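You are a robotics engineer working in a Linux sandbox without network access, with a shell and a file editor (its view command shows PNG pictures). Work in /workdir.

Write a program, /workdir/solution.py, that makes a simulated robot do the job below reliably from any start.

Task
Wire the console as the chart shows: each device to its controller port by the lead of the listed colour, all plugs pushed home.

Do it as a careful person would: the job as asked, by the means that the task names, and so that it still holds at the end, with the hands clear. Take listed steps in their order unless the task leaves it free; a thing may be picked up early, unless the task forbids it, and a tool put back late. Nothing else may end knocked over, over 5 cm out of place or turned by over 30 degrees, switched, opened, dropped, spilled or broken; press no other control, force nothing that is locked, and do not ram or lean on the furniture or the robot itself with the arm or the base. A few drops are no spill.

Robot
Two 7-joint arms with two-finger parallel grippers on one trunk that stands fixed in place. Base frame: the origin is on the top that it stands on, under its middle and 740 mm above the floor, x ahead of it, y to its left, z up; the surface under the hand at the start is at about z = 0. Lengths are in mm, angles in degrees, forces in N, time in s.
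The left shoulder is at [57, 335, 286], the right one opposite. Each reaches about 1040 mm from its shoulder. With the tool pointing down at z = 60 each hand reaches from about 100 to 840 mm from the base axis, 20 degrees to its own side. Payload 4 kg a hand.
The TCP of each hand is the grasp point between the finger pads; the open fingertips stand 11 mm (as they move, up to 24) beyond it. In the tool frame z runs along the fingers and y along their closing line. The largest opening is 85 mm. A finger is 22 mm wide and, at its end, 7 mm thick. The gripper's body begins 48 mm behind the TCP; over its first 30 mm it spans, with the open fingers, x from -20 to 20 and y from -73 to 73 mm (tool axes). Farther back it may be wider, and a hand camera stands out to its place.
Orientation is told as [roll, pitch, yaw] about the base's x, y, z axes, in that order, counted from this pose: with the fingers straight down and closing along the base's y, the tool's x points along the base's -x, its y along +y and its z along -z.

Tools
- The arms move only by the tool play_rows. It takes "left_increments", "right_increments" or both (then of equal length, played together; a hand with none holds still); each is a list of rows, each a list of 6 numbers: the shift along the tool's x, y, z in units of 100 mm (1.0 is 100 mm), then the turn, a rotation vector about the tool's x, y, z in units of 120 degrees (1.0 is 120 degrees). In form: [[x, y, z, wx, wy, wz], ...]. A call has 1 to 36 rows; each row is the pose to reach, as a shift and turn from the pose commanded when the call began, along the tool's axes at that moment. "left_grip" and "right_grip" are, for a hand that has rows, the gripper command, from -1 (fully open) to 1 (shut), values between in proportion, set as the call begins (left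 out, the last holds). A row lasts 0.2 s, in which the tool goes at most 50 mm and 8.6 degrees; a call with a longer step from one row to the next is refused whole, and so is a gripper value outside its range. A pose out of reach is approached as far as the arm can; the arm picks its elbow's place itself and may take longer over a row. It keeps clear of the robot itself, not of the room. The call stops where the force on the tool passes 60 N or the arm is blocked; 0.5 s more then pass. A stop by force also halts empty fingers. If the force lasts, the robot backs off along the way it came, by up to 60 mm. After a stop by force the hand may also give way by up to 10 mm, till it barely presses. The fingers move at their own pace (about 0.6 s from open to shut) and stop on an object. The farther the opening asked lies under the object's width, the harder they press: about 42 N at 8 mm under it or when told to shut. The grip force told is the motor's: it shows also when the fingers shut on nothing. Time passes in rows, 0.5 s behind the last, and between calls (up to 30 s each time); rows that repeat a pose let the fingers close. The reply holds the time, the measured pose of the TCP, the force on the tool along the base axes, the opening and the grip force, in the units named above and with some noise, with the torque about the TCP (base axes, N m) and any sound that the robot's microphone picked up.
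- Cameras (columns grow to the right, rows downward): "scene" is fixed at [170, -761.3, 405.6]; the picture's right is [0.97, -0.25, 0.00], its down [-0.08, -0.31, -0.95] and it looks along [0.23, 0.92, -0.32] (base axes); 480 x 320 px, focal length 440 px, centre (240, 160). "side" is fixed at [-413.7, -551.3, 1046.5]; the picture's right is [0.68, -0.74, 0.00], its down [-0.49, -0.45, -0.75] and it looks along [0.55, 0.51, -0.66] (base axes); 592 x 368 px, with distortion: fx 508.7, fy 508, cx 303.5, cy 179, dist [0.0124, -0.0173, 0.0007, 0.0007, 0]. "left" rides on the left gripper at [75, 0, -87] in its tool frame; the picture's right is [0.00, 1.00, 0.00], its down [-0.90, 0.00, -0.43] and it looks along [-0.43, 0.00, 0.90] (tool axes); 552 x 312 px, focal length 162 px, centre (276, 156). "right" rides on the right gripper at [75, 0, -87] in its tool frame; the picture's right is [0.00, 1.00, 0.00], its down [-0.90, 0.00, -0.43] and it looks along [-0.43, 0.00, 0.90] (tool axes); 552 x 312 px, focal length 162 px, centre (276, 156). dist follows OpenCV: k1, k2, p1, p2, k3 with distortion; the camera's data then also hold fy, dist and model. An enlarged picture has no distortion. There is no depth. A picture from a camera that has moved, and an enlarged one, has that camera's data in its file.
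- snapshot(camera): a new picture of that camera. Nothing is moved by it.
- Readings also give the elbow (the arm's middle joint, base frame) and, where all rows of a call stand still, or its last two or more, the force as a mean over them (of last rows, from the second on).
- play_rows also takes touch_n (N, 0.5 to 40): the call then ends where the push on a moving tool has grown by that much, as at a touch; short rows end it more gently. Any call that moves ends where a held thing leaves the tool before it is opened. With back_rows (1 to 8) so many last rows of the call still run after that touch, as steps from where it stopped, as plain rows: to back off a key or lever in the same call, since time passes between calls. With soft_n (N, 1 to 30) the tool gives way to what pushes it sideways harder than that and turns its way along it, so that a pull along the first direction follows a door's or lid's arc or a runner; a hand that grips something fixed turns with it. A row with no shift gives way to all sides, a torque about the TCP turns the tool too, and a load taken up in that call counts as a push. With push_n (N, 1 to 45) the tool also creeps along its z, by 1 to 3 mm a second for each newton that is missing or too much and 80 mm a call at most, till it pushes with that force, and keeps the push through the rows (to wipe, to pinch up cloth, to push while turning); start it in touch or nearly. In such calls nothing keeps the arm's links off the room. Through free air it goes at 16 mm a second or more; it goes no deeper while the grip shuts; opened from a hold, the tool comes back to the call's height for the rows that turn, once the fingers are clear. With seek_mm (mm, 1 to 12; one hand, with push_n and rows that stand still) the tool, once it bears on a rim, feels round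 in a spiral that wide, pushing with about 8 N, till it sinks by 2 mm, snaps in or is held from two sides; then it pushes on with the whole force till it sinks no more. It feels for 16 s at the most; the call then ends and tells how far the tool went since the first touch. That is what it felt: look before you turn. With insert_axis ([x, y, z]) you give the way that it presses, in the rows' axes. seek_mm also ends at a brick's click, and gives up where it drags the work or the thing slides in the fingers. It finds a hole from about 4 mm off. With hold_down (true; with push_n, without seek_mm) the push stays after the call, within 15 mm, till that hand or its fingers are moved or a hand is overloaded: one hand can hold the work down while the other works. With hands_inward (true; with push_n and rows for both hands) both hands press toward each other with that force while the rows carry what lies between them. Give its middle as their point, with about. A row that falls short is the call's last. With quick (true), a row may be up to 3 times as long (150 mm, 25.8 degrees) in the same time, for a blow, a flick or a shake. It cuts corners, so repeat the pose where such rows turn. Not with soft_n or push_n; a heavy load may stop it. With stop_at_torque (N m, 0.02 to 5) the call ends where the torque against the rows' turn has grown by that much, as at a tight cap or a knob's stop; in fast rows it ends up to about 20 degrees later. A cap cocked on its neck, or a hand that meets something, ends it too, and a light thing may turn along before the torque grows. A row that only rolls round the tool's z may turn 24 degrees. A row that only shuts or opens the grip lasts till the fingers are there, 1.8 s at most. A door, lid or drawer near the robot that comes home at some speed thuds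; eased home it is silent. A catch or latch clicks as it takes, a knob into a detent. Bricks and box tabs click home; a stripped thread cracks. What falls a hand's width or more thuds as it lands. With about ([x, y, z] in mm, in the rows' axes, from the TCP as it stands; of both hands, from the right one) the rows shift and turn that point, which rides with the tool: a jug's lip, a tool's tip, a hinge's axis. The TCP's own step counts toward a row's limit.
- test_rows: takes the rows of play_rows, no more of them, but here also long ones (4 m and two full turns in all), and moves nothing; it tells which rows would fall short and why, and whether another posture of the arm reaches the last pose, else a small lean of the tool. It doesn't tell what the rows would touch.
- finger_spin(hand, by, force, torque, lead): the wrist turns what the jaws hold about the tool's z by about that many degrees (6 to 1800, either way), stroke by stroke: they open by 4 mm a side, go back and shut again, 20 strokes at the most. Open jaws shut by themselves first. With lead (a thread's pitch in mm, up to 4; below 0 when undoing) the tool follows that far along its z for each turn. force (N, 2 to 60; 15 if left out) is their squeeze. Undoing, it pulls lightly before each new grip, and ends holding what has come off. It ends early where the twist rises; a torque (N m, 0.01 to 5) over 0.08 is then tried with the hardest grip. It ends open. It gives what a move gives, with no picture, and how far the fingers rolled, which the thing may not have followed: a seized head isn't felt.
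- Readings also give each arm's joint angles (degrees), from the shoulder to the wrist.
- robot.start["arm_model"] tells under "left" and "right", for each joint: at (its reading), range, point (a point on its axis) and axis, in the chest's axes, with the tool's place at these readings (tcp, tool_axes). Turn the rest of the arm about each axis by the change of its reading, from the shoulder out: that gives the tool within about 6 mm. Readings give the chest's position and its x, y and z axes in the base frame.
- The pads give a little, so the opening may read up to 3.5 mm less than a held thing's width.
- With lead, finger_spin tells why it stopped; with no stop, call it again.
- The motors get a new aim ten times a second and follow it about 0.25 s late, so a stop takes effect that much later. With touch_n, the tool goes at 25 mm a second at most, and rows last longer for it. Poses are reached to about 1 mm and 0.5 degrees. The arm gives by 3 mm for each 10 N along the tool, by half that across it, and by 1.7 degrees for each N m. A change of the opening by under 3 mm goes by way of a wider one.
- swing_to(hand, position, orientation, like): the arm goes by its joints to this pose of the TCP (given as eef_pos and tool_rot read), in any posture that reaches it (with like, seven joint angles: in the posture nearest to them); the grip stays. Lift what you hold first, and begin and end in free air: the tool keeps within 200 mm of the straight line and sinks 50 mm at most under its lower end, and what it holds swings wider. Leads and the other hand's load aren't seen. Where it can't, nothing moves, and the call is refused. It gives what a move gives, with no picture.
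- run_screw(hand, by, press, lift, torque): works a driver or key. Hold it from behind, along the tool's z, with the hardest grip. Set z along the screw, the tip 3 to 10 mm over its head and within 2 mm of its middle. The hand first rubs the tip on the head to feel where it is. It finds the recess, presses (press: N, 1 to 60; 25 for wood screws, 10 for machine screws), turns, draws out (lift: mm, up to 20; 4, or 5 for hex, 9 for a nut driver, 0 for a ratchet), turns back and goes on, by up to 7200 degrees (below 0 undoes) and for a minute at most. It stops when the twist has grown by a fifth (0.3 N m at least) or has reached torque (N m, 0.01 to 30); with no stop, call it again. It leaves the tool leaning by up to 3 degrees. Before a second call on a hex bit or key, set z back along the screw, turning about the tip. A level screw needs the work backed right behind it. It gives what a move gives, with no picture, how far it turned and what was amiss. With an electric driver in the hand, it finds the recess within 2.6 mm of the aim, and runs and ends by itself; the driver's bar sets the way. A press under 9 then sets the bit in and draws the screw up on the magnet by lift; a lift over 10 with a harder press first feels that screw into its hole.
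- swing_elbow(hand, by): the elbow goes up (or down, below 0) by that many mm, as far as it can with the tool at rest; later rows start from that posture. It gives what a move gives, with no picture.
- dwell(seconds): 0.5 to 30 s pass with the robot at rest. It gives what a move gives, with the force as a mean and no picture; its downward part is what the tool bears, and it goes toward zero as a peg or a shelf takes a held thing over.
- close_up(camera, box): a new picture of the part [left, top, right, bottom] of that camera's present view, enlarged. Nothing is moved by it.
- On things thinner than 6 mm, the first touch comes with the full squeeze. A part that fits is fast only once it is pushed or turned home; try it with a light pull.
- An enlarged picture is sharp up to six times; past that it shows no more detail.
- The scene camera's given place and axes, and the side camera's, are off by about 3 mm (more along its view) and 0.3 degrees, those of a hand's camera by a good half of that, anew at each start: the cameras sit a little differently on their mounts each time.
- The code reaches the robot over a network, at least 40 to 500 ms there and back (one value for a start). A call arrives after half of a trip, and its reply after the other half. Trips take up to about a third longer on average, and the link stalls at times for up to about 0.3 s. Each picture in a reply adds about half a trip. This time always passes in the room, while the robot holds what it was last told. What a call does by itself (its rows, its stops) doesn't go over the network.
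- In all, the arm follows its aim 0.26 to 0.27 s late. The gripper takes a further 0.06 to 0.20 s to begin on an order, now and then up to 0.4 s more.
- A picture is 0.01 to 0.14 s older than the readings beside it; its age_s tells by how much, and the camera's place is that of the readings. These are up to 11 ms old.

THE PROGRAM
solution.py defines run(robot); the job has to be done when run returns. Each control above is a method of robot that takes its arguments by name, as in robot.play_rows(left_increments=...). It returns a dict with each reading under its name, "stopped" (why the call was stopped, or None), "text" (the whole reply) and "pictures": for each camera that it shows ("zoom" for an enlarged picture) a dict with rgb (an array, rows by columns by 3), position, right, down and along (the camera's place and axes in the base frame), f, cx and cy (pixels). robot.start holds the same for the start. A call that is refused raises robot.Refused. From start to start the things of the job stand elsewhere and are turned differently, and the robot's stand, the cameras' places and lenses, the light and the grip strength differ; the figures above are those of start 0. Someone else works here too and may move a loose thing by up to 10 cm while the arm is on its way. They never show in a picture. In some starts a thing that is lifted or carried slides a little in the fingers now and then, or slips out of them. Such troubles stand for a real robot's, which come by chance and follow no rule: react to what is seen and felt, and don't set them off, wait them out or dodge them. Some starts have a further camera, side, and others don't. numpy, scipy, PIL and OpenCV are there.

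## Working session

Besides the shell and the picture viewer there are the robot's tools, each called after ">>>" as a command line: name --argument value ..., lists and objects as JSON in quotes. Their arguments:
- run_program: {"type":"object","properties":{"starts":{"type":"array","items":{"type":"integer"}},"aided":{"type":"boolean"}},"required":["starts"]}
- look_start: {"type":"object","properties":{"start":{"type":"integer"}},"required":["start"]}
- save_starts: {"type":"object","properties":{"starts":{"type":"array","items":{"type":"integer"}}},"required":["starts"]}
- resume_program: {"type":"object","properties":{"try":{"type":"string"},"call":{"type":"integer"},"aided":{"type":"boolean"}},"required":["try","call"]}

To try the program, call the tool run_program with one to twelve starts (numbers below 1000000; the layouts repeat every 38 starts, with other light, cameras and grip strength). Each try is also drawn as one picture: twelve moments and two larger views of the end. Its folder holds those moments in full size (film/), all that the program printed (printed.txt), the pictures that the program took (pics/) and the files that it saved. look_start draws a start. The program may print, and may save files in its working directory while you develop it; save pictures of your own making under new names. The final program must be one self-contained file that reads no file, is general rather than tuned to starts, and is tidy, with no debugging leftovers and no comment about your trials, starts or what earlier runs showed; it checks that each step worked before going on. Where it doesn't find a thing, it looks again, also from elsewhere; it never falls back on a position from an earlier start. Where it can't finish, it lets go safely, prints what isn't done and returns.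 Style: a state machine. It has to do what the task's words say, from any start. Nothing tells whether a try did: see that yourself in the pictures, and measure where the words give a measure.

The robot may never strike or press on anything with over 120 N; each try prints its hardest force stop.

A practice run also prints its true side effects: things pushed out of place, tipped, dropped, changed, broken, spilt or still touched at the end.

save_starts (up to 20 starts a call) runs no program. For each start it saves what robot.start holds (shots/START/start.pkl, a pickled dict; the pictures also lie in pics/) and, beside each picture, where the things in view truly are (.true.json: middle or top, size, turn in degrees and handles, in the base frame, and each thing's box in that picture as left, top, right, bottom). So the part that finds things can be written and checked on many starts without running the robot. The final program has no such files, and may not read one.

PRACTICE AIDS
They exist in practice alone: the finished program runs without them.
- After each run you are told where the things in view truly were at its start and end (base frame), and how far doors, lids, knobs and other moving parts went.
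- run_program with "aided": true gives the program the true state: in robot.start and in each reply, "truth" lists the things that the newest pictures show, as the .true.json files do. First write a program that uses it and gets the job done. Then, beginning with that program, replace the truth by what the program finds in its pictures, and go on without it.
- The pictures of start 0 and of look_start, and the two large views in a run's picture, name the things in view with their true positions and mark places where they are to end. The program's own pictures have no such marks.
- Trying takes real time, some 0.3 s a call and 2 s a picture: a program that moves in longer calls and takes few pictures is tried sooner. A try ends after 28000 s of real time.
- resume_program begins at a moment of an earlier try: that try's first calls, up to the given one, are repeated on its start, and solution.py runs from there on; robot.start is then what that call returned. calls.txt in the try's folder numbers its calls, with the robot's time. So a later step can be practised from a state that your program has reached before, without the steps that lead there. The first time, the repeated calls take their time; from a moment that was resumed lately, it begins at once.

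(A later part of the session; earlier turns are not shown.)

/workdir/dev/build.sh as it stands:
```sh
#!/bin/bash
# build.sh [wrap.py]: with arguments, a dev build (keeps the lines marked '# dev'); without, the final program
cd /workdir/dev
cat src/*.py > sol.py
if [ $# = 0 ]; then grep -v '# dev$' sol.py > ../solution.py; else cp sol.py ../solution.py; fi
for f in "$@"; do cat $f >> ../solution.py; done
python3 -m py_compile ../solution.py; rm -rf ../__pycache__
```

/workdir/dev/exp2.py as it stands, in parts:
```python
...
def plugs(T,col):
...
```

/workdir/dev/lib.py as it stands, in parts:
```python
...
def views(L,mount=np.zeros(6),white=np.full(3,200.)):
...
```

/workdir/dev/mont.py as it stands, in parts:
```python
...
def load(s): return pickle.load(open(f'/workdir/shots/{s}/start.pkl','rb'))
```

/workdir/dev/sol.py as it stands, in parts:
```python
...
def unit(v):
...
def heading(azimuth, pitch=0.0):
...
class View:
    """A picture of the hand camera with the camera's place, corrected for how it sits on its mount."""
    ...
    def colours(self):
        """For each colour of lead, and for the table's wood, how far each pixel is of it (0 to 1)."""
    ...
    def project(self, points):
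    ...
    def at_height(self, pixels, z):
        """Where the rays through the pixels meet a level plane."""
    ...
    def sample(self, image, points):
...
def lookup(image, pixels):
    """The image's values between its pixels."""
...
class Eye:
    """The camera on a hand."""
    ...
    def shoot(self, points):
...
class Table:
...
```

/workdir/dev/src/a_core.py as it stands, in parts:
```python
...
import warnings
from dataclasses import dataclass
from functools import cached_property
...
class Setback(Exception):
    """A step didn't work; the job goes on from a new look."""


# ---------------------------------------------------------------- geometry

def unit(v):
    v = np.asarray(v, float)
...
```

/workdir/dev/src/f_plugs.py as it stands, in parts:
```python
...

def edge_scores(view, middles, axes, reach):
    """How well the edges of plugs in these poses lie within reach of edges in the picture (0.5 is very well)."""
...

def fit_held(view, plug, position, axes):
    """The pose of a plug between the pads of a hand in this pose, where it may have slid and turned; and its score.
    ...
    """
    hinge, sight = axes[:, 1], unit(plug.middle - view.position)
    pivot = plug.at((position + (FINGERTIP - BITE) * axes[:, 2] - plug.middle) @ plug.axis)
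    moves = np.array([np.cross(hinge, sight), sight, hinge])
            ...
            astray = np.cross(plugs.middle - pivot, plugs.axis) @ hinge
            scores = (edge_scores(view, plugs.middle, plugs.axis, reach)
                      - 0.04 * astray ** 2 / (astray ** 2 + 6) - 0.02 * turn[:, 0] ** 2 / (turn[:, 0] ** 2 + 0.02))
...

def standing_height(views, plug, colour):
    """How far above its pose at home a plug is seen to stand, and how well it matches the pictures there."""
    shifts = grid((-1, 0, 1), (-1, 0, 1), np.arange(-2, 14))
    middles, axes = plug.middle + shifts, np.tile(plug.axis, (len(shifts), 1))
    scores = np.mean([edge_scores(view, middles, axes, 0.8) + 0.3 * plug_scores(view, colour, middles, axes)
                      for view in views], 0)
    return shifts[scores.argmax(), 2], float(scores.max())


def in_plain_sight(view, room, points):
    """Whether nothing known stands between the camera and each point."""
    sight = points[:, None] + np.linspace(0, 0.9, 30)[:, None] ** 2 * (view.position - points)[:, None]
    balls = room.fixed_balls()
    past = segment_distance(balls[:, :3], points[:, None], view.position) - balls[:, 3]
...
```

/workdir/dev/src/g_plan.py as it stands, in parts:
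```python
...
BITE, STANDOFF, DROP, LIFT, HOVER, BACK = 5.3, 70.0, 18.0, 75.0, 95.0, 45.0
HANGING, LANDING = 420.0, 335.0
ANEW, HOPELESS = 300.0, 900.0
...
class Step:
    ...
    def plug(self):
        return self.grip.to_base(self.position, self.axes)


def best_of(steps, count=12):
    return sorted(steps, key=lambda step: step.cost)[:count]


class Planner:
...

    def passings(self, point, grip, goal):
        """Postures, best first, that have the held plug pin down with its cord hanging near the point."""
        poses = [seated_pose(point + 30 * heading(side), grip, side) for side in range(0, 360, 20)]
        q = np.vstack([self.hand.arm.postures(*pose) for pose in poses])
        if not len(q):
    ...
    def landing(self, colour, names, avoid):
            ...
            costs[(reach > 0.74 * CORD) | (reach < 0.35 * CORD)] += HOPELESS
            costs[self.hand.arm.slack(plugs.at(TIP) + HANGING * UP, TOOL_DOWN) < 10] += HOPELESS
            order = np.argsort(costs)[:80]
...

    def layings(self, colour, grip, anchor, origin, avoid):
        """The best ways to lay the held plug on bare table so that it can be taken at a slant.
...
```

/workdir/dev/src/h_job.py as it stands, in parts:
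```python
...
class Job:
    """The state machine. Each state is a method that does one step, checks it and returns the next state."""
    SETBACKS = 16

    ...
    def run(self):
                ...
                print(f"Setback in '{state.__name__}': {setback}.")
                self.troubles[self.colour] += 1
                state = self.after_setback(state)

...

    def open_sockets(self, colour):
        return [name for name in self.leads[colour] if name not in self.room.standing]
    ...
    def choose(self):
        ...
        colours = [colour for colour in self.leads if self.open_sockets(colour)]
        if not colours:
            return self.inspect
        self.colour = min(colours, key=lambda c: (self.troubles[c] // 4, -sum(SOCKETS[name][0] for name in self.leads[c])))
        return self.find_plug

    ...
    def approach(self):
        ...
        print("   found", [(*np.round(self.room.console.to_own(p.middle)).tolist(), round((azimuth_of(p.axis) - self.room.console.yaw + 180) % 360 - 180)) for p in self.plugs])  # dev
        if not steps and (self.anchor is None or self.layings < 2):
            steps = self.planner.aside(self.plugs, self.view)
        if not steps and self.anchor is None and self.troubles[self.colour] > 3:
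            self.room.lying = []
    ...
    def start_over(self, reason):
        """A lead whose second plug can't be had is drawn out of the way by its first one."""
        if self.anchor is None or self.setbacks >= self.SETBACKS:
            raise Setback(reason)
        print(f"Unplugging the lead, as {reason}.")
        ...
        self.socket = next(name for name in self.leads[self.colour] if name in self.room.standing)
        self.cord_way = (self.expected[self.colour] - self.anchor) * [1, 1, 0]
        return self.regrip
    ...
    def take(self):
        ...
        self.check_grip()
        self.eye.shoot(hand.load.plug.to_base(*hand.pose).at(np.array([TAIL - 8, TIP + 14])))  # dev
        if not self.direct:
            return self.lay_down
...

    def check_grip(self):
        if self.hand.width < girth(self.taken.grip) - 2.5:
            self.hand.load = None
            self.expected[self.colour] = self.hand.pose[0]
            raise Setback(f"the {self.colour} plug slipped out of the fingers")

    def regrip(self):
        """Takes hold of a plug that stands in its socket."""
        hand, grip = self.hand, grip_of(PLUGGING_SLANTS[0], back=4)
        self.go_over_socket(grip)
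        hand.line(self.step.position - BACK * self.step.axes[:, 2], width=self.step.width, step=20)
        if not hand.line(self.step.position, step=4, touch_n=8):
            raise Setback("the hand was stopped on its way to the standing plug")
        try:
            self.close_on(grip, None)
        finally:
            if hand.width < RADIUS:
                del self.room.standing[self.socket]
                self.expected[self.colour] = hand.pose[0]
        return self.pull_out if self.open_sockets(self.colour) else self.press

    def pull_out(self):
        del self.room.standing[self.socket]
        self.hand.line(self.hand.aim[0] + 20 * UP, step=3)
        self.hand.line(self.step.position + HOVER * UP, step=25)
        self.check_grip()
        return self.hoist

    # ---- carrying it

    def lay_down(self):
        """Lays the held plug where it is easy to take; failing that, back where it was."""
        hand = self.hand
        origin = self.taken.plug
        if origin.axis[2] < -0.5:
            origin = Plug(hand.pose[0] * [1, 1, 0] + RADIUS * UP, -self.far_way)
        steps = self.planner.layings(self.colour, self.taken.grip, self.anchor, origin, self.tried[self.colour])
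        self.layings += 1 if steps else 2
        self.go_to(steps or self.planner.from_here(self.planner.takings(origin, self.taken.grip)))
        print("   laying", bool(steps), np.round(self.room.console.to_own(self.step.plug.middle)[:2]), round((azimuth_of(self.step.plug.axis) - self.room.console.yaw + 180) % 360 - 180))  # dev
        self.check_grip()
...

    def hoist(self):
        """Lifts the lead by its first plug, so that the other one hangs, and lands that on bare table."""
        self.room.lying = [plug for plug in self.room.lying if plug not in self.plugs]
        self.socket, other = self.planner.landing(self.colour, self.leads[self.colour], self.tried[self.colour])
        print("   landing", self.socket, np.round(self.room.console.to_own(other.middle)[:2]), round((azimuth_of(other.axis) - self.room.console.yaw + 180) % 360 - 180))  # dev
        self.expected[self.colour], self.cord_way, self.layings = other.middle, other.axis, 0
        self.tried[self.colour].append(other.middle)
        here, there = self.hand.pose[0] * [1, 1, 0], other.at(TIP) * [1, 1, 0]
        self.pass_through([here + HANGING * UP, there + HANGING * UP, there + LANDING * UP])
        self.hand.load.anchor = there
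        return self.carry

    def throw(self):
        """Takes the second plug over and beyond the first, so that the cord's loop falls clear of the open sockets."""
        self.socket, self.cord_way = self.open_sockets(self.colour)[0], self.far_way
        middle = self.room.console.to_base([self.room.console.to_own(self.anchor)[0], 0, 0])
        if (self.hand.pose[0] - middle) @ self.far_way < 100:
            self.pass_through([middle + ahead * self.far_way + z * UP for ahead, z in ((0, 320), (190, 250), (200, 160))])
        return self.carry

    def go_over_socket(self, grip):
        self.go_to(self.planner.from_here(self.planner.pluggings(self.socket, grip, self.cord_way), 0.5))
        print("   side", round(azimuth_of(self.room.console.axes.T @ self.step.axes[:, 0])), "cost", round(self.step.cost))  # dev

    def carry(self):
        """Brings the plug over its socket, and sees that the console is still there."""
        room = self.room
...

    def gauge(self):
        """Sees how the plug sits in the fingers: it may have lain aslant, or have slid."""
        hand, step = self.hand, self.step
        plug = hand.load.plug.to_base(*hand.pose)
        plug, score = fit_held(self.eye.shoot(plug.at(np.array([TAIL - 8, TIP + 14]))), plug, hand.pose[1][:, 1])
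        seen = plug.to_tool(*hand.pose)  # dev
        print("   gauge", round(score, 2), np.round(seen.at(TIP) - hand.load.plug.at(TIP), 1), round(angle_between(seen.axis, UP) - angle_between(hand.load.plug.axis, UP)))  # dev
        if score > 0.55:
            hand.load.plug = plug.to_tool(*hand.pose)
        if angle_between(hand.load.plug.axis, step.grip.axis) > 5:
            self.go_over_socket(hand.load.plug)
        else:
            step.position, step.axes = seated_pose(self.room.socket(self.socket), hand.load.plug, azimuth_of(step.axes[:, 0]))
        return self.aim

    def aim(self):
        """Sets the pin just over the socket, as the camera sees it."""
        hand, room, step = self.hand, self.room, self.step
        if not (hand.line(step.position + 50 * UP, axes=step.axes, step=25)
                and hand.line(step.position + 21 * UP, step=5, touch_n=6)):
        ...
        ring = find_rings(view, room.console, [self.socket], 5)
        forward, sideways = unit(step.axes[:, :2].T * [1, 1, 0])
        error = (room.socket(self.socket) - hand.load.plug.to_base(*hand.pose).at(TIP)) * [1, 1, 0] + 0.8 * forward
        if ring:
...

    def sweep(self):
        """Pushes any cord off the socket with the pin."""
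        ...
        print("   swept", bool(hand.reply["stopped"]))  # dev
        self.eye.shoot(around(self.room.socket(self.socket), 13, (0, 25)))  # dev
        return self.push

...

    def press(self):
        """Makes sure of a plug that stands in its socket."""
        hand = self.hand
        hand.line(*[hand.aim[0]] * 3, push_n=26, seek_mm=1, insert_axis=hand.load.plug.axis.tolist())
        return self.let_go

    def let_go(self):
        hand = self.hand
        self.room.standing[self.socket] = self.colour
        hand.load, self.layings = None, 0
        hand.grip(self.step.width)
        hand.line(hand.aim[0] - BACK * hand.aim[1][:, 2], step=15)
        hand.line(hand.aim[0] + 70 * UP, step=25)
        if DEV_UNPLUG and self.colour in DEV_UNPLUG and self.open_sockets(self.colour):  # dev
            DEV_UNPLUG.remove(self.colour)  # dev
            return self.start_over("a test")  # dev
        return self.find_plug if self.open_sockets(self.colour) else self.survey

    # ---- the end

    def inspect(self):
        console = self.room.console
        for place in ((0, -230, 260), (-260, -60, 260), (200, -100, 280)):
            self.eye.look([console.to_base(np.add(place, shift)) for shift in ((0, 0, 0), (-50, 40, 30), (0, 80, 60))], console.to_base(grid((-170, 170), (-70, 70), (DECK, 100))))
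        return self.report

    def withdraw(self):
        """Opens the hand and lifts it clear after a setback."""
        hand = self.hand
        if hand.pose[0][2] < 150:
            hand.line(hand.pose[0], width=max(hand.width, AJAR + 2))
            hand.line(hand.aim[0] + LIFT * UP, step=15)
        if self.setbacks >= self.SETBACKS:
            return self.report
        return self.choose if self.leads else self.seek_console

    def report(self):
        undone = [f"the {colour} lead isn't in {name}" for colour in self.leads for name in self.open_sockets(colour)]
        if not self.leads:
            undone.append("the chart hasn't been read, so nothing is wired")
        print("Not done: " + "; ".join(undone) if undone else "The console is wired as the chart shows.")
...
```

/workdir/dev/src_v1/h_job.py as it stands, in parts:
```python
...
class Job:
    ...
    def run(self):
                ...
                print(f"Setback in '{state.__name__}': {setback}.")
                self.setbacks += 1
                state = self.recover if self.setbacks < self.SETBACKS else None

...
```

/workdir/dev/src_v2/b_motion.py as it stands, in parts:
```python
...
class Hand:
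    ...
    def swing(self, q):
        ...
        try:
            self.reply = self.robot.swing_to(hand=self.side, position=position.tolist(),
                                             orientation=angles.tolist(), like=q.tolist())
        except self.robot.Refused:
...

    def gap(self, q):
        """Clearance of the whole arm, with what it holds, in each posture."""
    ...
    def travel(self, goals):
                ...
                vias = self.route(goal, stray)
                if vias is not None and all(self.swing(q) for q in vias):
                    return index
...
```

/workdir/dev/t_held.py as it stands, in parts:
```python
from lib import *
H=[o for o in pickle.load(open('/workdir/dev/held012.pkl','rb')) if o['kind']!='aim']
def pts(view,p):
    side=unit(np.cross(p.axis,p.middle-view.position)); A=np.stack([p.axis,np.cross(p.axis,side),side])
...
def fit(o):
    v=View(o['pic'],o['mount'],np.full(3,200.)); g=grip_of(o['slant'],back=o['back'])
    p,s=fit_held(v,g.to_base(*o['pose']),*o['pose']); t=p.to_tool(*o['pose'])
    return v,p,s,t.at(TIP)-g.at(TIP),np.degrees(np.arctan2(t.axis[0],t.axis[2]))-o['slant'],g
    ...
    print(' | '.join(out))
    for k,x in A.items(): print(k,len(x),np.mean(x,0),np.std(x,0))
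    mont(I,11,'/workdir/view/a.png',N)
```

View /workdir/view/a.png

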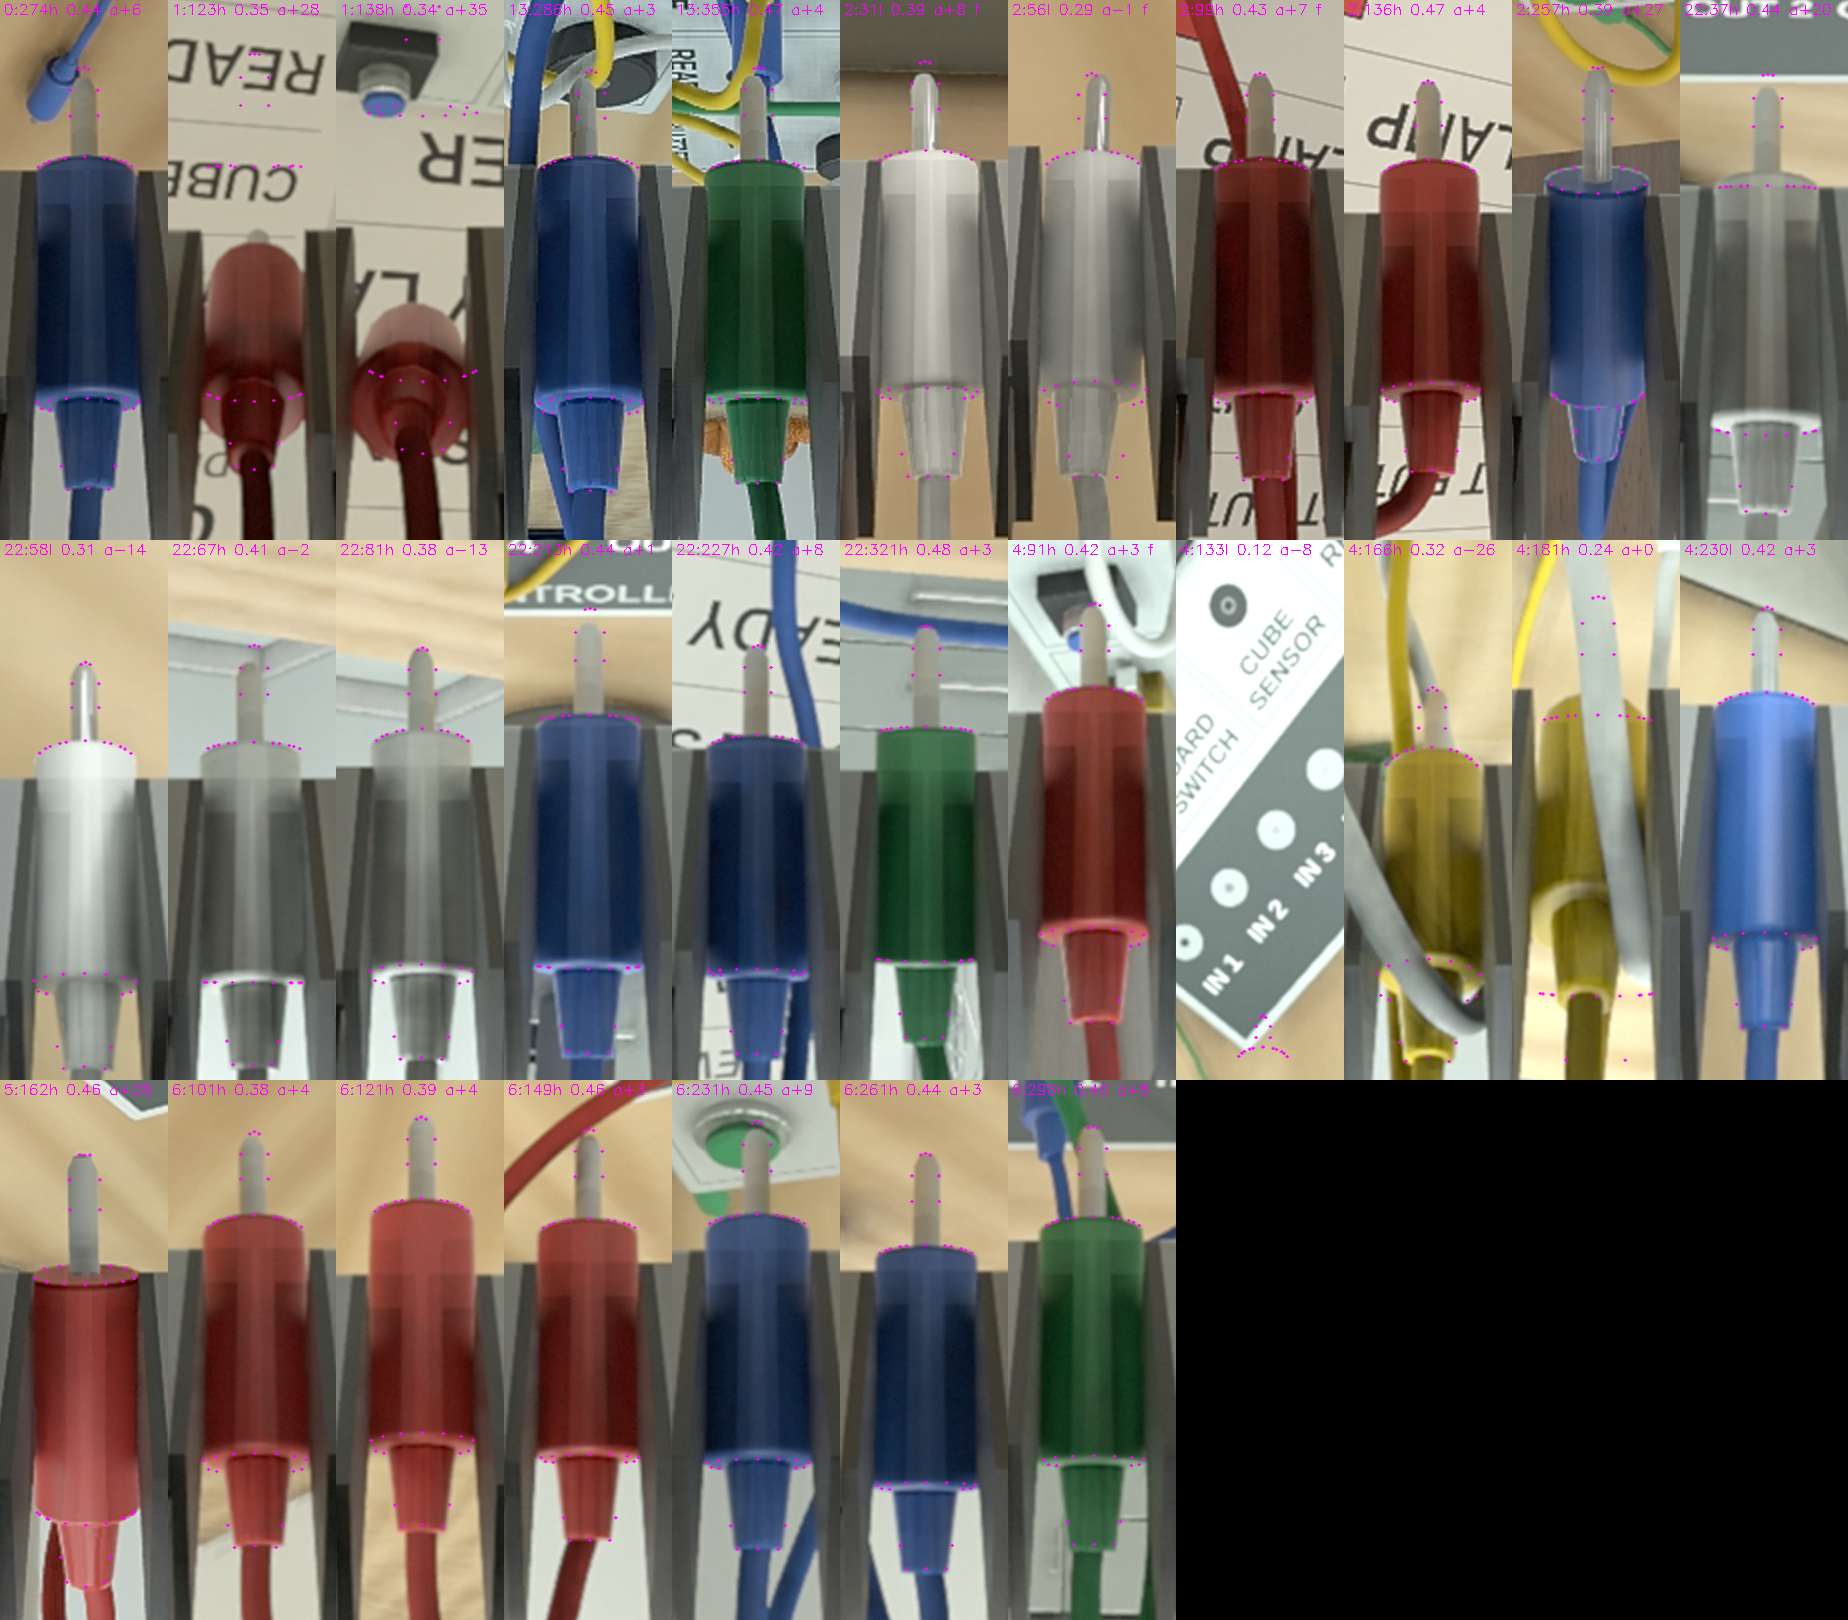

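```bash
cd /workdir/dev; python3 - <<'EOF'
s=open('src/f_plugs.py').read()
a=s.index('def edge_scores'); b=s.index('def fit_held')
s=s[:a]+'''def edge_scores(views, middles, axes, reach):
    """How well the edges of plugs in these poses lie within reach of edges in the picture (0.5 is very well).

    Further views show the same plug at the same place of the picture; only the edges that all have count.
    """
    eye = views[0].position
    side = unit(np.cross(axes, middles - eye))
    own_axes = np.stack([axes, np.cross(axes, side), side], 1)
    along, out, angle, normal_along, normal_out, weight = EDGES.T
    hidden = normal_along * (((eye - middles) * axes).sum(1, keepdims=True) - along) < 0
    radial = heading(angle)[:, [2, 0, 1]] * np.where(hidden & (np.abs(angle) > 90), -1, 1)[..., None]
    points = middles[:, None] + (out[:, None] * radial + np.outer(along, [1, 0, 0])) @ own_axes
    normals = (normal_out[:, None] * radial + np.outer(normal_along, [1, 0, 0])) @ own_axes
    pixels = views[0].project(points + np.multiply.outer(reach * np.array([-3, -1, 1, 3]), normals))
    contrasts = np.linalg.norm(np.diff([lookup(view.tones, pixels) for view in views], axis=1), axis=-1)
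    return (contrasts[:, 1] / (contrasts.sum(1) + 0.12)).min(0) @ weight


'''+s[b:]
s=s.replace('def fit_held(view, plug','def fit_held(views, plug').replace('unit(plug.middle - view.position)\n    pivot','unit(plug.middle - views[0].position)\n    pivot').replace('(edge_scores(view, plugs.middle','(edge_scores(views, plugs.middle').replace('[edge_scores(view, middles, axes, 0.8)','[edge_scores([view], middles, axes, 0.8)')
open('src/f_plugs.py','w').write(s)
s=open('t_held.py').read()
s=s.replace("if o['kind']!='aim']","""if o['kind']!='aim']
H=[{**b,'other':a['pic']} for a,b in zip(H,H[1:]) if a['kind']=='lift' and b['kind']=='hover' and a['take']==b['take']]+[{**b,'other':b['pic']} for b in H if (b['run'][9:],b['n']) in (('1',123),('1',138),('2',257),('5',162))]""")
s=s.replace("fit_held(v,g","fit_held([v,View(o['other'],o['mount'],v.white)],g").replace("s<0.3 ","s<0.24 ").replace("for k,x in A.items():","for k,x in list(A.items())[1:]:").replace("    out=[];","    print(np.round(np.max([abs(o['pic']['cy']-o['other']['cy'])+abs(o['pic']['f']-o['other']['f']) for o in H]),2))\n    out=[];")
open('t_held.py','w').write(s)
EOF
./build.sh wrap.py; time python3 t_held.py
```

```text
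0.0
2:61h 0.23 a+2 f+0.2 t-3.5 | 22:67h 0.28 a-15 f-2.4 t-2.4 | 6:231h 0.35 a+3 f+1.0 t+1.8 | 6:298h 0.23 a+1 f+0.1 t-0.0 | 1:123h 0.35 a+28 f+12.8 t+0.1 | 1:138h 0.34 a+35 f+22.9 t+0.2 | 2:257h 0.39 a+27 f+12.6 t-5.0 | 5:162h 0.46 a+28 f+12.2 t-6.0
hover 61 [ 0.35 -0.23 -0.46] [0.04 0.98 0.74]
real	1m32.616s
user	1m19.541s
sys	0m20.556s
```

View /workdir/view/a.png

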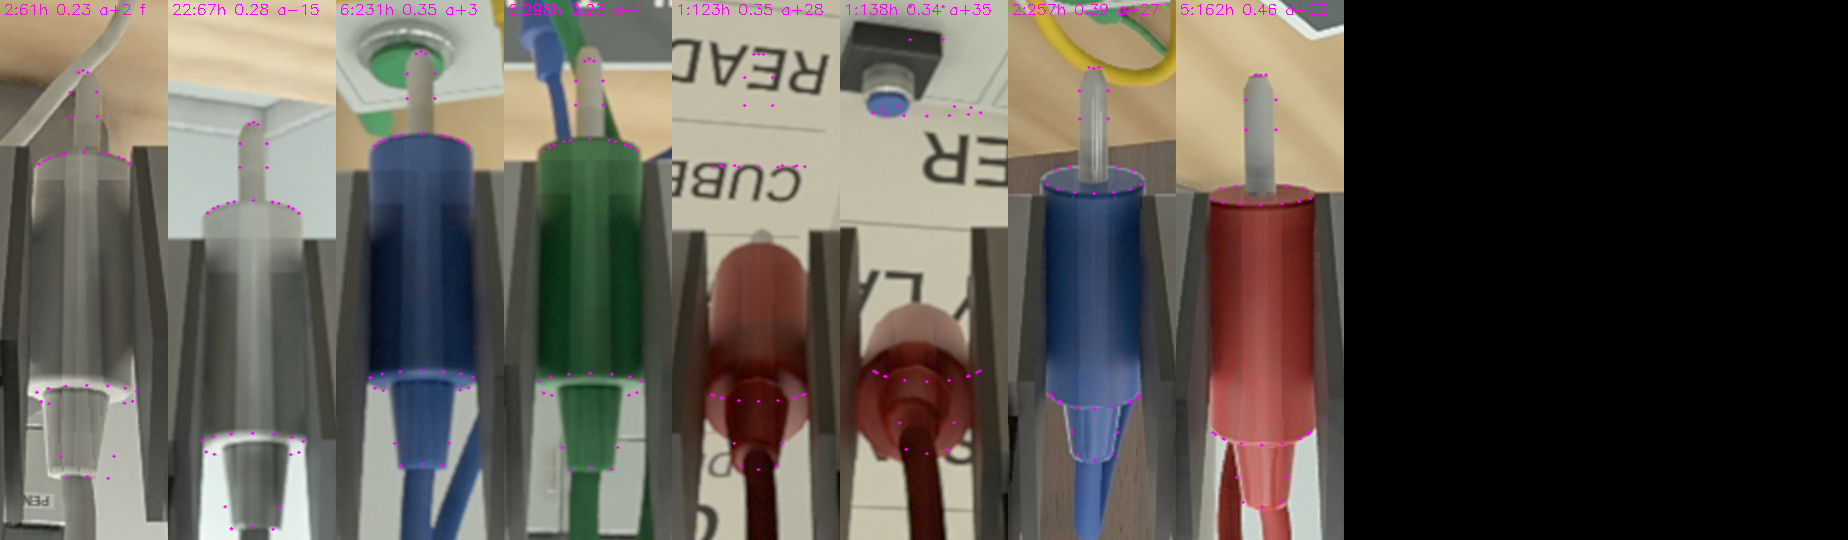

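```bash
cd /workdir/dev; cp -r src src_v3; python3 - <<'EOF'
def sub(f,*pairs):
    s=open('src/'+f).read()
    for a,b in pairs:
        if isinstance(a,tuple):
            i=s.index(a[0]); j=s.index(a[1],i) if a[1] else len(s); s=s[:i]+b+s[j:]
        else:
            assert s.count(a)==1,(f,a,s.count(a)); s=s.replace(a,b)
    open('src/'+f,'w').write(s)
sub('a_core.py',('''    """A step didn't work; the job goes on from a new look."""
''','''    """A step didn't work; the job goes on from a new look."""


class Snag(Setback):
    """A cord has caught on something and holds the hand back."""
'''))
sub('b_motion.py',('''        try:
            self.reply = self.robot.swing_to(''','''        try:
            self.reply = self.robot.swing_to('''),
('''    def gap(self, q):''','''    def follow(self, vias):
        """Swings through the postures, and turns back where a cord pulls."""
        for q in vias:
            before = self.joints
            if not self.swing(q):
                return False
            if np.linalg.norm(self.reading("force")) > 6:
                self.swing(before)
                raise Snag("a cord holds the hand back")
        return True

    def gap(self, q):'''),
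('vias is not None and all(self.swing(q) for q in vias)','vias is not None and self.follow(vias)'))
sub('f_plugs.py',(('def standing_height','def in_plain_sight'),'''def standing_height(views, plug, colour):
    """How far above this pose a plug is seen to stand in its socket, or None if the socket is empty."""
    parts = plug.at(FACE - np.array([[2, 4, 6], [14, 18, 22]]))
    if max(view.sample(view.colours[colour], parts).mean(1).min() for view in views) < 0.15:
        return None
    shifts = grid((-1, 0, 1), (-1, 0, 1), np.arange(-2, 14))
    middles, axes = plug.middle + shifts, np.tile(plug.axis, (len(shifts), 1))
    scores = np.mean([edge_scores([view], middles, axes, 0.8) + 0.3 * plug_scores(view, colour, middles, axes)
                      for view in views], 0)
    return shifts[(scores - 0.03 * (shifts[:, 2] > 3)).argmax(), 2]


'''))
sub('g_plan.py',('HANGING, LANDING = 420.0, 335.0','HANGING, LANDING, TRAIL = 490.0, 335.0, 330.0'),
(('    def passings','        q = np.vstack([self.hand.arm.postures(*pose)'),'''    def passings(self, point, grip, goal, upright):
        """Postures, best first, that have the held plug pin down, or else level, with its cord hanging near the point."""
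        poses = [seated_pose(point + 30 * heading(side), grip, side) if upright else
                 taking_pose(Plug(point + 50 * heading(side) + 75 * UP, heading(side)), grip) for side in range(0, 360, 20)]
'''),
('costs[self.hand.arm.slack(plugs.at(TIP) + HANGING * UP, TOOL_DOWN) < 10] += HOPELESS','costs[self.hand.arm.slack(plugs.at(TIP) + HANGING * UP, TOOL_DOWN) < -30] += HOPELESS'),
(('    def layings',None),'''    def layings(self, colour, grip, anchor, avoid):
        """The best ways to lay the held plug on bare table so that it can be taken at a slant.

        A plug stays as it is laid only if its cord trails behind it: from the anchor, or else from
        the place where the other plug is landed first.
        """
        points, free = self.spots(colour, 18)
        azimuths = np.arange(0, 360, 20)
        plugs = Plug(points.repeat(len(azimuths), 0), np.tile(heading(azimuths), (len(points), 1)))
        costs = 6 * np.maximum(50 - free.repeat(len(azimuths)), 0) + nearness(plugs.middle, avoid)
        if anchor is None:
            trail = plugs.middle - np.multiply.outer(np.linspace(0.2, 1, 5) * TRAIL, plugs.axis)
            bare = self.table.room_at(trail[-1], colour)
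            costs += 3 * np.maximum(50 - bare, 0) + 0.2 * np.linalg.norm(trail[-1] - self.hand.pose[0], axis=1)
            costs[(bare < 8) | self.room.on_console(trail, 30).any(0) | (self.room.to_furniture(trail + 70 * UP) < 50).any(0)
                  | (self.hand.arm.slack(trail[-1] + HANGING * UP, TOOL_DOWN) < 10)] = np.inf
        else:
            drawn = (plugs.middle - anchor) * [1, 1, 0]
            reach = np.linalg.norm(drawn, axis=1)
            costs += 4 * np.maximum(angle_between(plugs.axis, drawn) - 10, 0) + 1.5 * np.abs(reach - 0.7 * CORD)
            costs[reach > 0.8 * CORD] = np.inf
        retake = grip_of(PLUGGING_SLANTS[0])
        for later, least in ((retake, 35), (grip, 15)):
            costs[self.hand.arm.slack(*taking_pose(plugs, later)) < least] = np.inf
        steps, places = [], 0
        for batch in np.array_split(np.argsort(costs)[:np.isfinite(costs).sum()], 30):
            for k in batch[hand_fits(self.room, *taking_pose(plugs[batch], retake), OPEN + 16) > 5] if len(batch) else ():
                ways = self.takings(plugs[k], grip)
                if not ways or self.trouble(plugs[k]) >= ANEW:
                    continue
                trouble = np.mean([self.trouble(plugs[k].turned(angle)) for angle in (-25, 25)])
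                for step in ways:
                    step.cost += costs[k] + 2 * trouble
                steps, places = steps + ways, places + 1
                if places > 24:
                    return self.from_here(steps, 0.3)
        return self.from_here(steps, 0.3)
'''))
sub('h_job.py',
(('    SETBACKS = 16','    def open_sockets'),'''    PATIENCE = 30

    def __init__(self, robot):
        self.robot, self.room, self.table = robot, Room(), Table()
        self.hand = Hand(robot, "left", self.room)
        self.eye = Eye(robot, self.hand)
        self.planner = Planner(self.room, self.table, self.hand)
        self.leads, self.expected, self.raised = {}, {}, {}
        self.tried = {colour: [] for colour in COLOURS}
        self.delays = Counter()
        self.chart_view = self.view = self.colour = self.socket = self.hole = self.cord_way = None
        self.plugs = self.step = self.taken = None
        self.direct = self.surveyed = self.inspected = False
        self.setbacks = self.pushes = self.layings = self.presses = 0

    def run(self):
        state = self.make_room
        while state:
            try:
                state = state()
            except Setback as setback:
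                print(f"Setback in '{state.__name__}': {setback}.")
                state = self.after_setback(state)

    def after_setback(self, state):
        self.setbacks += 1
        self.delays[self.colour] += 4 if state in (self.find_plug, self.approach) else 1
        if state in (self.take, self.regrip) and self.step:
            self.planner.failed.append(self.step)
        if self.hand.load:
            return self.let_fall if state == self.lay_down or self.setbacks >= self.PATIENCE else self.lay_down
        return self.withdraw if self.setbacks < self.PATIENCE + 3 else self.report

'''),
('key=lambda c: (self.troubles[c] // 4,','key=lambda c: (self.delays[c] // 4,'),
('''        if not colours:
            return self.inspect
''','''        if not colours:
            return self.inspect
        self.inspected = False
'''),
('(self.anchor is None or self.layings < 2)','(self.anchor is None or self.layings < 3)'),
('self.anchor is None and self.troubles[self.colour] > 3','self.anchor is None and self.delays[self.colour] >= 4'),
('''        if self.anchor is None or self.setbacks >= self.SETBACKS:
            raise Setback(reason)''','''        if self.anchor is None:
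            raise Setback(reason)'''),
('        self.troubles[self.colour] += 1\n        self.socket = next','        self.setbacks += 1\n        self.socket = next'),
('''        self.cord_way = (self.expected[self.colour] - self.anchor) * [1, 1, 0]''','''        self.cord_way = (self.expected[self.colour] - self.anchor) * [1, 1, 0]'''),
('''        self.eye.shoot(hand.load.plug.to_base(*hand.pose).at(np.array([TAIL - 8, TIP + 14])))  # dev
''',''),
(('    def check_grip','    def hoist'),'''    def check_grip(self):
        if self.hand.width < girth(self.taken.grip) - 2.5:
            self.hand.load = None
            self.hand.grip(AJAR)
            self.expected[self.colour] = self.hand.pose[0]
            raise Setback(f"the {self.colour} plug slipped out of the fingers")

    def regrip(self):
        """Takes hold of a plug that stands in its socket."""
        hand, grip = self.hand, grip_of(PLUGGING_SLANTS[0], back=2)
        self.go_over_socket(grip)
        position = self.step.position + self.raised.get(self.socket, 0) * UP
        hand.line(position - BACK * self.step.axes[:, 2], width=self.step.width, step=20)
        if not hand.line(position, step=4, touch_n=8):
            raise Setback("the hand was stopped on its way to the standing plug")
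        try:
            self.close_on(grip, None)
        finally:
            if hand.width < RADIUS:
                del self.room.standing[self.socket]
                self.expected[self.colour] = hand.pose[0]
        return self.pull_out if self.open_sockets(self.colour) else self.press

    def pull_out(self):
        hand = self.hand
        hand.line(hand.aim[0] + 18 * UP, step=3)
        if hand.heard("pop") or hand.width > RADIUS:
            del self.room.standing[self.socket]
        self.check_grip()
        hand.line(self.step.position + HOVER * UP, step=25)
        self.check_grip()
        return self.hoist

    # ---- carrying it

    def lay_down(self):
        """Lays the held plug where it is easy to take; failing that, back where it was."""
        hand, grip = self.hand, self.taken.grip
        steps = self.planner.layings(self.colour, grip, self.anchor, self.tried[self.colour])
        self.layings += 1 if steps else 3
        if steps and self.anchor is None:
            self.room.lying = [plug for plug in self.room.lying if plug not in self.plugs]
            steps = [step for step in steps if np.allclose(step.position, steps[0].position)]
            self.land_other_plug(steps[0].plug.at(-TRAIL), grip, steps[0].posture, upright=False)
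        self.go_to(steps or self.planner.from_here(self.planner.takings(self.taken.plug, grip) if self.plugs else []))
        print("   laying", bool(steps), np.round(self.room.console.to_own(self.step.plug.middle)[:2]), round((azimuth_of(self.step.plug.axis) - self.room.console.yaw + 180) % 360 - 180), round(self.step.cost))  # dev
        self.check_grip()
        hand.line(self.step.position + DROP * UP, step=25)
        hand.line(self.step.position + 0.3 * UP, touch_n=4, step=3)
        hand.grip(self.step.width)
        hand.load = None
        hand.line(hand.aim[0] + LIFT * UP, step=25)
        self.expected[self.colour] = self.step.plug.middle
        self.tried[self.colour].append(self.step.plug.middle)
        if self.anchor is None and self.layings >= 3:
            self.layings = 0
            raise Setback(f"no good place is found for the {self.colour} plug")
        return self.choose if self.setbacks < self.PATIENCE else self.withdraw

    def let_fall(self):
        """Lowers the held plug as far as there is room, and lets go."""
        hand = self.hand
        position, axes = hand.pose
        hand.load = None
        self.expected[self.colour] = position
        hand.line(self.planner.free_run(position, axes, OPEN, -position[2] * UP, 15), step=12, touch_n=4)
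        hand.grip(OPEN)
        return self.withdraw

    def pass_through(self, points, grip, goal, upright=True):
        """Carries the held plug through the points, or near them, on the way to the goal posture."""
        for point in points:
            for shift in ((0, 0, 0), (0, 0, -50), (80, 0, -50)):
                try:
                    self.hand.travel(self.planner.passings(point + shift, grip, goal, upright))
                    break
                except Snag:
                    raise
                except Setback:
                    print("   skipped", np.round(point + shift))  # dev
                    continue
            self.check_grip()

    def land_other_plug(self, place, grip, goal, upright=True):
        """Lifts the lead by the held plug, so that the other one hangs, and sets that down at the place."""
        here, there = self.hand.pose[0] * [1, 1, 0], place * [1, 1, 0]
        self.hand.load.anchor = None
        self.pass_through([here + HANGING * UP, there + HANGING * UP, there + LANDING * UP], grip, goal, upright)
        self.hand.load.anchor = there

    def pluggings(self, grip):
        steps = self.planner.from_here(self.planner.pluggings(self.socket, grip, self.cord_way), 0.5)
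        if not steps:
            raise Setback(f"the hand has no room at {self.socket}")
        return steps

'''),
(('    def hoist','    def carry'),'''    def hoist(self):
        """Lands the lead's other plug on bare table, where it can be taken once the held one is home."""
        self.room.lying = [plug for plug in self.room.lying if plug not in self.plugs]
        self.socket, other = self.planner.landing(self.colour, self.leads[self.colour], self.tried[self.colour])
        print("   landing", self.socket, np.round(self.room.console.to_own(other.middle)[:2]), round((azimuth_of(other.axis) - self.room.console.yaw + 180) % 360 - 180))  # dev
        self.expected[self.colour], self.cord_way, self.layings = other.middle, other.axis, 0
        self.tried[self.colour].append(other.middle)
        grip = self.hand.load.plug
        self.land_other_plug(other.at(TIP), grip, self.pluggings(grip)[0].posture)
        return self.carry

    def throw(self):
        """Takes the second plug over and beyond the first, so that the cord's loop falls clear of the open sockets."""
        self.socket, self.cord_way, grip = self.open_sockets(self.colour)[0], self.far_way, self.hand.load.plug
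        middle = self.room.console.to_base([self.room.console.to_own(self.anchor)[0], 0, 0])
        if (self.hand.pose[0] - middle) @ self.far_way < 100:
            points = [middle + ahead * self.far_way + z * UP for ahead, z in ((0, 320), (190, 250), (200, 160))]
            self.pass_through(points, grip, self.pluggings(grip)[0].posture)
        return self.carry

    def go_over_socket(self, grip):
        self.step = None
        self.go_to(self.pluggings(grip))
        print("   side", round(azimuth_of(self.room.console.axes.T @ self.step.axes[:, 0])), "cost", round(self.step.cost))  # dev

'''),
(('    def gauge','    def aim'),'''    def gauge(self):
        """Sees how the plug sits in the fingers: it may have lain aslant, or have slid."""
        hand, step = self.hand, self.step
        ends = np.array([TAIL - 8, TIP + 14])
        first = self.eye.shoot(hand.load.plug.to_base(*hand.pose).at(ends))
        hand.line(hand.aim[0] - 25 * UP, step=25)
        plug = hand.load.plug.to_base(*hand.pose)
        plug, score = fit_held([self.eye.shoot(plug.at(ends)), first], plug, *hand.pose)
        seen = plug.to_tool(*hand.pose)  # dev
        print("   gauge", round(score, 2), np.round(seen.at(TIP) - hand.load.plug.at(TIP), 1), round(angle_between(seen.axis, UP) - angle_between(hand.load.plug.axis, UP)))  # dev
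        if score > 0.26:
            hand.load.plug = plug.to_tool(*hand.pose)
        if angle_between(hand.load.plug.axis, step.grip.axis) > 8:
            self.go_over_socket(hand.load.plug)
        else:
            step.position, step.axes = seated_pose(self.room.socket(self.socket), hand.load.plug, azimuth_of(step.axes[:, 0]))
        return self.aim

'''),
(('        forward, sideways = unit(step.axes[:, :2].T * [1, 1, 0])\n        error','    def sweep'),'''        forward, sideways = step.level_axes
        socket = room.socket(self.socket)
        self.hole = view.at_height(ring[self.socket], DECK) if ring else socket
        error = (socket - hand.load.plug.to_base(*hand.pose).at(TIP)) * [1, 1, 0] + 0.3 * forward
        step.position = hand.aim[0] + error + (self.hole - socket) @ sideways * sideways - 21 * UP
        print("   ring", ring and np.round(step.level_axes @ (self.hole - socket), 1))  # dev
        return self.feel if ring and not self.pushes else self.sweep

'''),
('        forward, sideways = unit(step.axes[:, :2].T * [1, 1, 0])\n        level','        forward, sideways = step.level_axes\n        level'),
(('        self.eye.shoot(around(self.room.socket(self.socket), 13, (0, 25)))  # dev\n        return self.push','    def press'),'''        return self.feel

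    def feel(self):
        """Sets the pin down lightly. If it meets the deck, its line of sight tells how far from the hole that is."""
        hand, step = self.hand, self.step
        above = step.position + 18 * UP
        hand.line(above, above, axes=step.axes, step=10)
        missed = hand.line(step.position + 1 * UP, step=2, touch_n=3)
        position, axes = hand.pose
        tip, camera = hand.load.plug.to_base(position, axes).at(TIP), position + axes @ CAMERA_AT
        spot = camera + (tip - camera) * (DECK - camera[2]) / (tip[2] - camera[2])
        print("   feel", round(DECK - tip[2], 1), np.round(step.level_axes @ (self.hole - spot), 1) if tip[2] > DECK - 3 else "", "MISSED" * missed)  # dev
        if missed or tip[2] > DECK + 3:
            return self.draw_back
        if tip[2] > DECK - 3:
            hand.line(position + 4 * UP)
            shift = 0.7 * np.clip((self.hole - spot) @ step.level_axes[0], -8, 8) * step.level_axes[0]
            hand.line(*[above + shift] * 2)
        return self.push

    def push(self):
        hand, step = self.hand, self.step
        hand.line(*[hand.aim[0]] * 2, push_n=26, seek_mm=4 + 2 * self.pushes, insert_axis=hand.load.plug.axis.tolist())
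        print("   depth", round(DECK - hand.load.plug.to_base(*hand.pose).at(TIP)[2], 1), np.round(step.level_axes @ (hand.pose[0] - step.position), 1), round(float(angle_between(hand.pose[1][:, 2], step.axes[:, 2])), 1), hand.heard("snap"))  # dev
        if not hand.heard("snap"):
            return self.draw_back
        print(f"The {self.colour} plug is home in {self.socket}.")
        return self.let_go

    def draw_back(self):
        """Lifts a plug that didn't go home, for another attempt."""
        hand, step = self.hand, self.step
        self.eye.shoot(around(self.room.socket(self.socket), 25, (0, 45)))  # dev
        self.pushes += 1
        hand.line(hand.aim[0] + 22 * UP, step=6)
        hand.line(step.position + HOVER * UP, axes=step.axes, step=25)
        self.check_grip()
        if self.pushes < 3:
            return self.gauge
        raise Setback(f"the plug didn't go home in {self.socket}")

'''),
(('    def press',None),'''    def press(self):
        """Pushes a plug home that has come up in its socket."""
        hand = self.hand
        hand.line(*[hand.aim[0]] * 2, push_n=26, seek_mm=1, insert_axis=hand.load.plug.axis.tolist())
        return self.let_go

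    def let_go(self):
        hand = self.hand
        self.room.standing[self.socket] = self.colour
        hand.load, self.layings = None, 0
        hand.grip(self.step.width)
        hand.line(hand.aim[0] - BACK * hand.aim[1][:, 2], step=15)
        hand.line(hand.aim[0] + 70 * UP, step=25)
        if self.open_sockets(self.colour):
            return self.find_plug
        self.delays.clear()
        return self.survey

    # ---- the end

    def inspect(self):
        """Looks at the console from three sides: each plug has to stand in its socket, all the way down."""
        room, views = self.room, []
        points = room.console.to_base(grid((-160, 0, 160), (-55, 55), (DECK, 95)))
        for place in ((-260, -60, 260), (0, -230, 260), (200, -100, 280)):
            shifts = ((0, 0, 0), (-50, 40, 30), (0, 80, 60), (0, 0, 120))
            views.append(self.eye.look([room.console.to_base(np.add(place, shift)) for shift in shifts], points))
        heights = {name: standing_height(views, room.seated(name), colour) for name, colour in room.standing.items()}
        print("   heights", list(heights.values()))  # dev
        self.raised = {name: height for name, height in heights.items() if height and height > 3}
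        self.inspected = True
        if None in heights.values():
            room.standing = {name: colour for name, colour in room.standing.items() if heights[name] is not None}
            raise Setback("a plug has come out of its socket")
        if self.raised and self.presses < 3:
            self.presses += 1
            self.socket = list(self.raised)[self.presses % len(self.raised)]
            self.colour, self.cord_way = room.standing[self.socket], self.far_way
            return self.regrip
        return self.report

    def withdraw(self):
        """Opens the hand and lifts it clear after a setback."""
        hand = self.hand
        if hand.pose[0][2] < 150:
            hand.line(hand.pose[0], width=max(hand.width, AJAR + 2))
            hand.line(hand.aim[0] + LIFT * UP, step=15)
        if self.setbacks >= self.PATIENCE:
            return self.report
        return self.choose if self.leads else self.seek_console

    def report(self):
        undone = [f"the {colour} lead isn't in {name}" for colour in self.leads for name in self.open_sockets(colour)]
        undone += [f"the plug in {name} isn't pushed home" for name in self.raised]
        if not self.leads:
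            undone.append("the chart hasn't been read, so nothing is wired")
        elif not self.inspected:
            undone.append("the plugs haven't had their last check")
        print("Not done: " + "; ".join(undone) if undone else "The console is wired as the chart shows.")


def run(robot):
    Job(robot).run()
'''))
sub('g_plan.py',('''        return self.grip.to_base(self.position, self.axes)
''','''        return self.grip.to_base(self.position, self.axes)

    @property
    def level_axes(self):
        """The level directions toward the camera's side and across the fingers."""
        return unit(self.axes[:, :2].T * [1, 1, 0])
'''))
sub('a_core.py',('from dataclasses import dataclass','from collections import Counter\nfrom dataclasses import dataclass'))
EOF
cp /dev/null /dev/null; grep -n "SETBACKS\|troubles\b" src/*.py; ./build.sh wrap.py; sed -i 's/print(f.  {name:13s}.*/print(f"  {name:13s}",standing_height(E,room.seated(name),col),[round(float(max(v.sample(v.colours[k],room.seated(name).at(FACE-np.array([[2,4,6],[14,18,22]]))).mean(1).min() for v in E)),2) for k in ([col] if name in CH else COLOURS)],end=";")/' t_ins.py; python3 t_ins.py
```

```text
src/g_plan.py:230:                troubles = [self.trouble(plug) for plug in (plugs[k].turned(-30), short, plugs[k].turned(30))]
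src/g_plan.py:231:                choices.append((costs[k] + np.mean(troubles), name, plugs[k]))
011_start4 [[-2.0, -228.0, 260.0], [-261.0, -57.0, 258.0], [202.0, -99.0, 278.0]]
  IN 1          1.0 [1.0];  IN 2          0.0 [1.0];  IN 3          None [0.0, 0.0, 0.07, 0.0, 0.0];  IN 4          -1.0 [0.9];  OUT 1         0.0 [1.0];  OUT 2         None [1.0, 0.01, 0.0, 0.0, 0.0];  OUT 3         2.0 [1.0];  OUT 4         -2.0 [0.0, 0.0, 0.0, 0.0, 0.84];  START BUTTON  -1.0 [1.0];  GUARD SWITCH  -1.0 [1.0];  CUBE SENSOR   -1.0 [1.0];  READY LAMP    2.0 [1.0];  BUZZER        -1.0 [1.0];011_start8 [[-53.0, -191.0, 291.0], [-262.0, -61.0, 261.0], [199.0, -101.0, 281.0]]
  IN 1          0.0 [1.0];  IN 2          0.0 [1.0];  IN 3          None [0.0, 0.0, 0.44, 0.0, 0.09];  IN 4          0.0 [1.0];  OUT 1         0.0 [1.0];  OUT 2         None [0.92, 0.01, 0.0, 0.0, 0.0];  OUT 3         2.0 [1.0];  OUT 4         6.0 [0.0, 0.0, 0.0, 0.0, 0.74];  START BUTTON  -1.0 [1.0];  GUARD SWITCH  -1.0 [1.0];  CUBE SENSOR   -2.0 [1.0];  READY LAMP    1.0 [1.0];  BUZZER        -1.0 [1.0];011_start10 [[-49.0, -188.0, 287.0], [-260.0, -61.0, 256.0], [198.0, -98.0, 277.0]]
  IN 1          0.0 [1.0];  IN 2          -1.0 [1.0];  IN 3          None [0.0, 0.0, 0.0, 0.0, 0.14];  IN 4          0.0 [1.0];  OUT 1         -1.0 [1.0];  OUT 2         None [0.33, 0.0, 0.0, 0.0, 0.0];  OUT 3         2.0 [1.0];  OUT 4         3.0 [0.0, 0.0, 0.0, 0.0, 0.78];  START BUTTON  -2.0 [1.0];  GUARD SWITCH  -1.0 [1.0];  CUBE SENSOR   -2.0 [1.0];  READY LAMP    2.0 [1.0];  BUZZER        -1.0 [1.0];cp: '/dev/null' and '/dev/null' are the same file
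```

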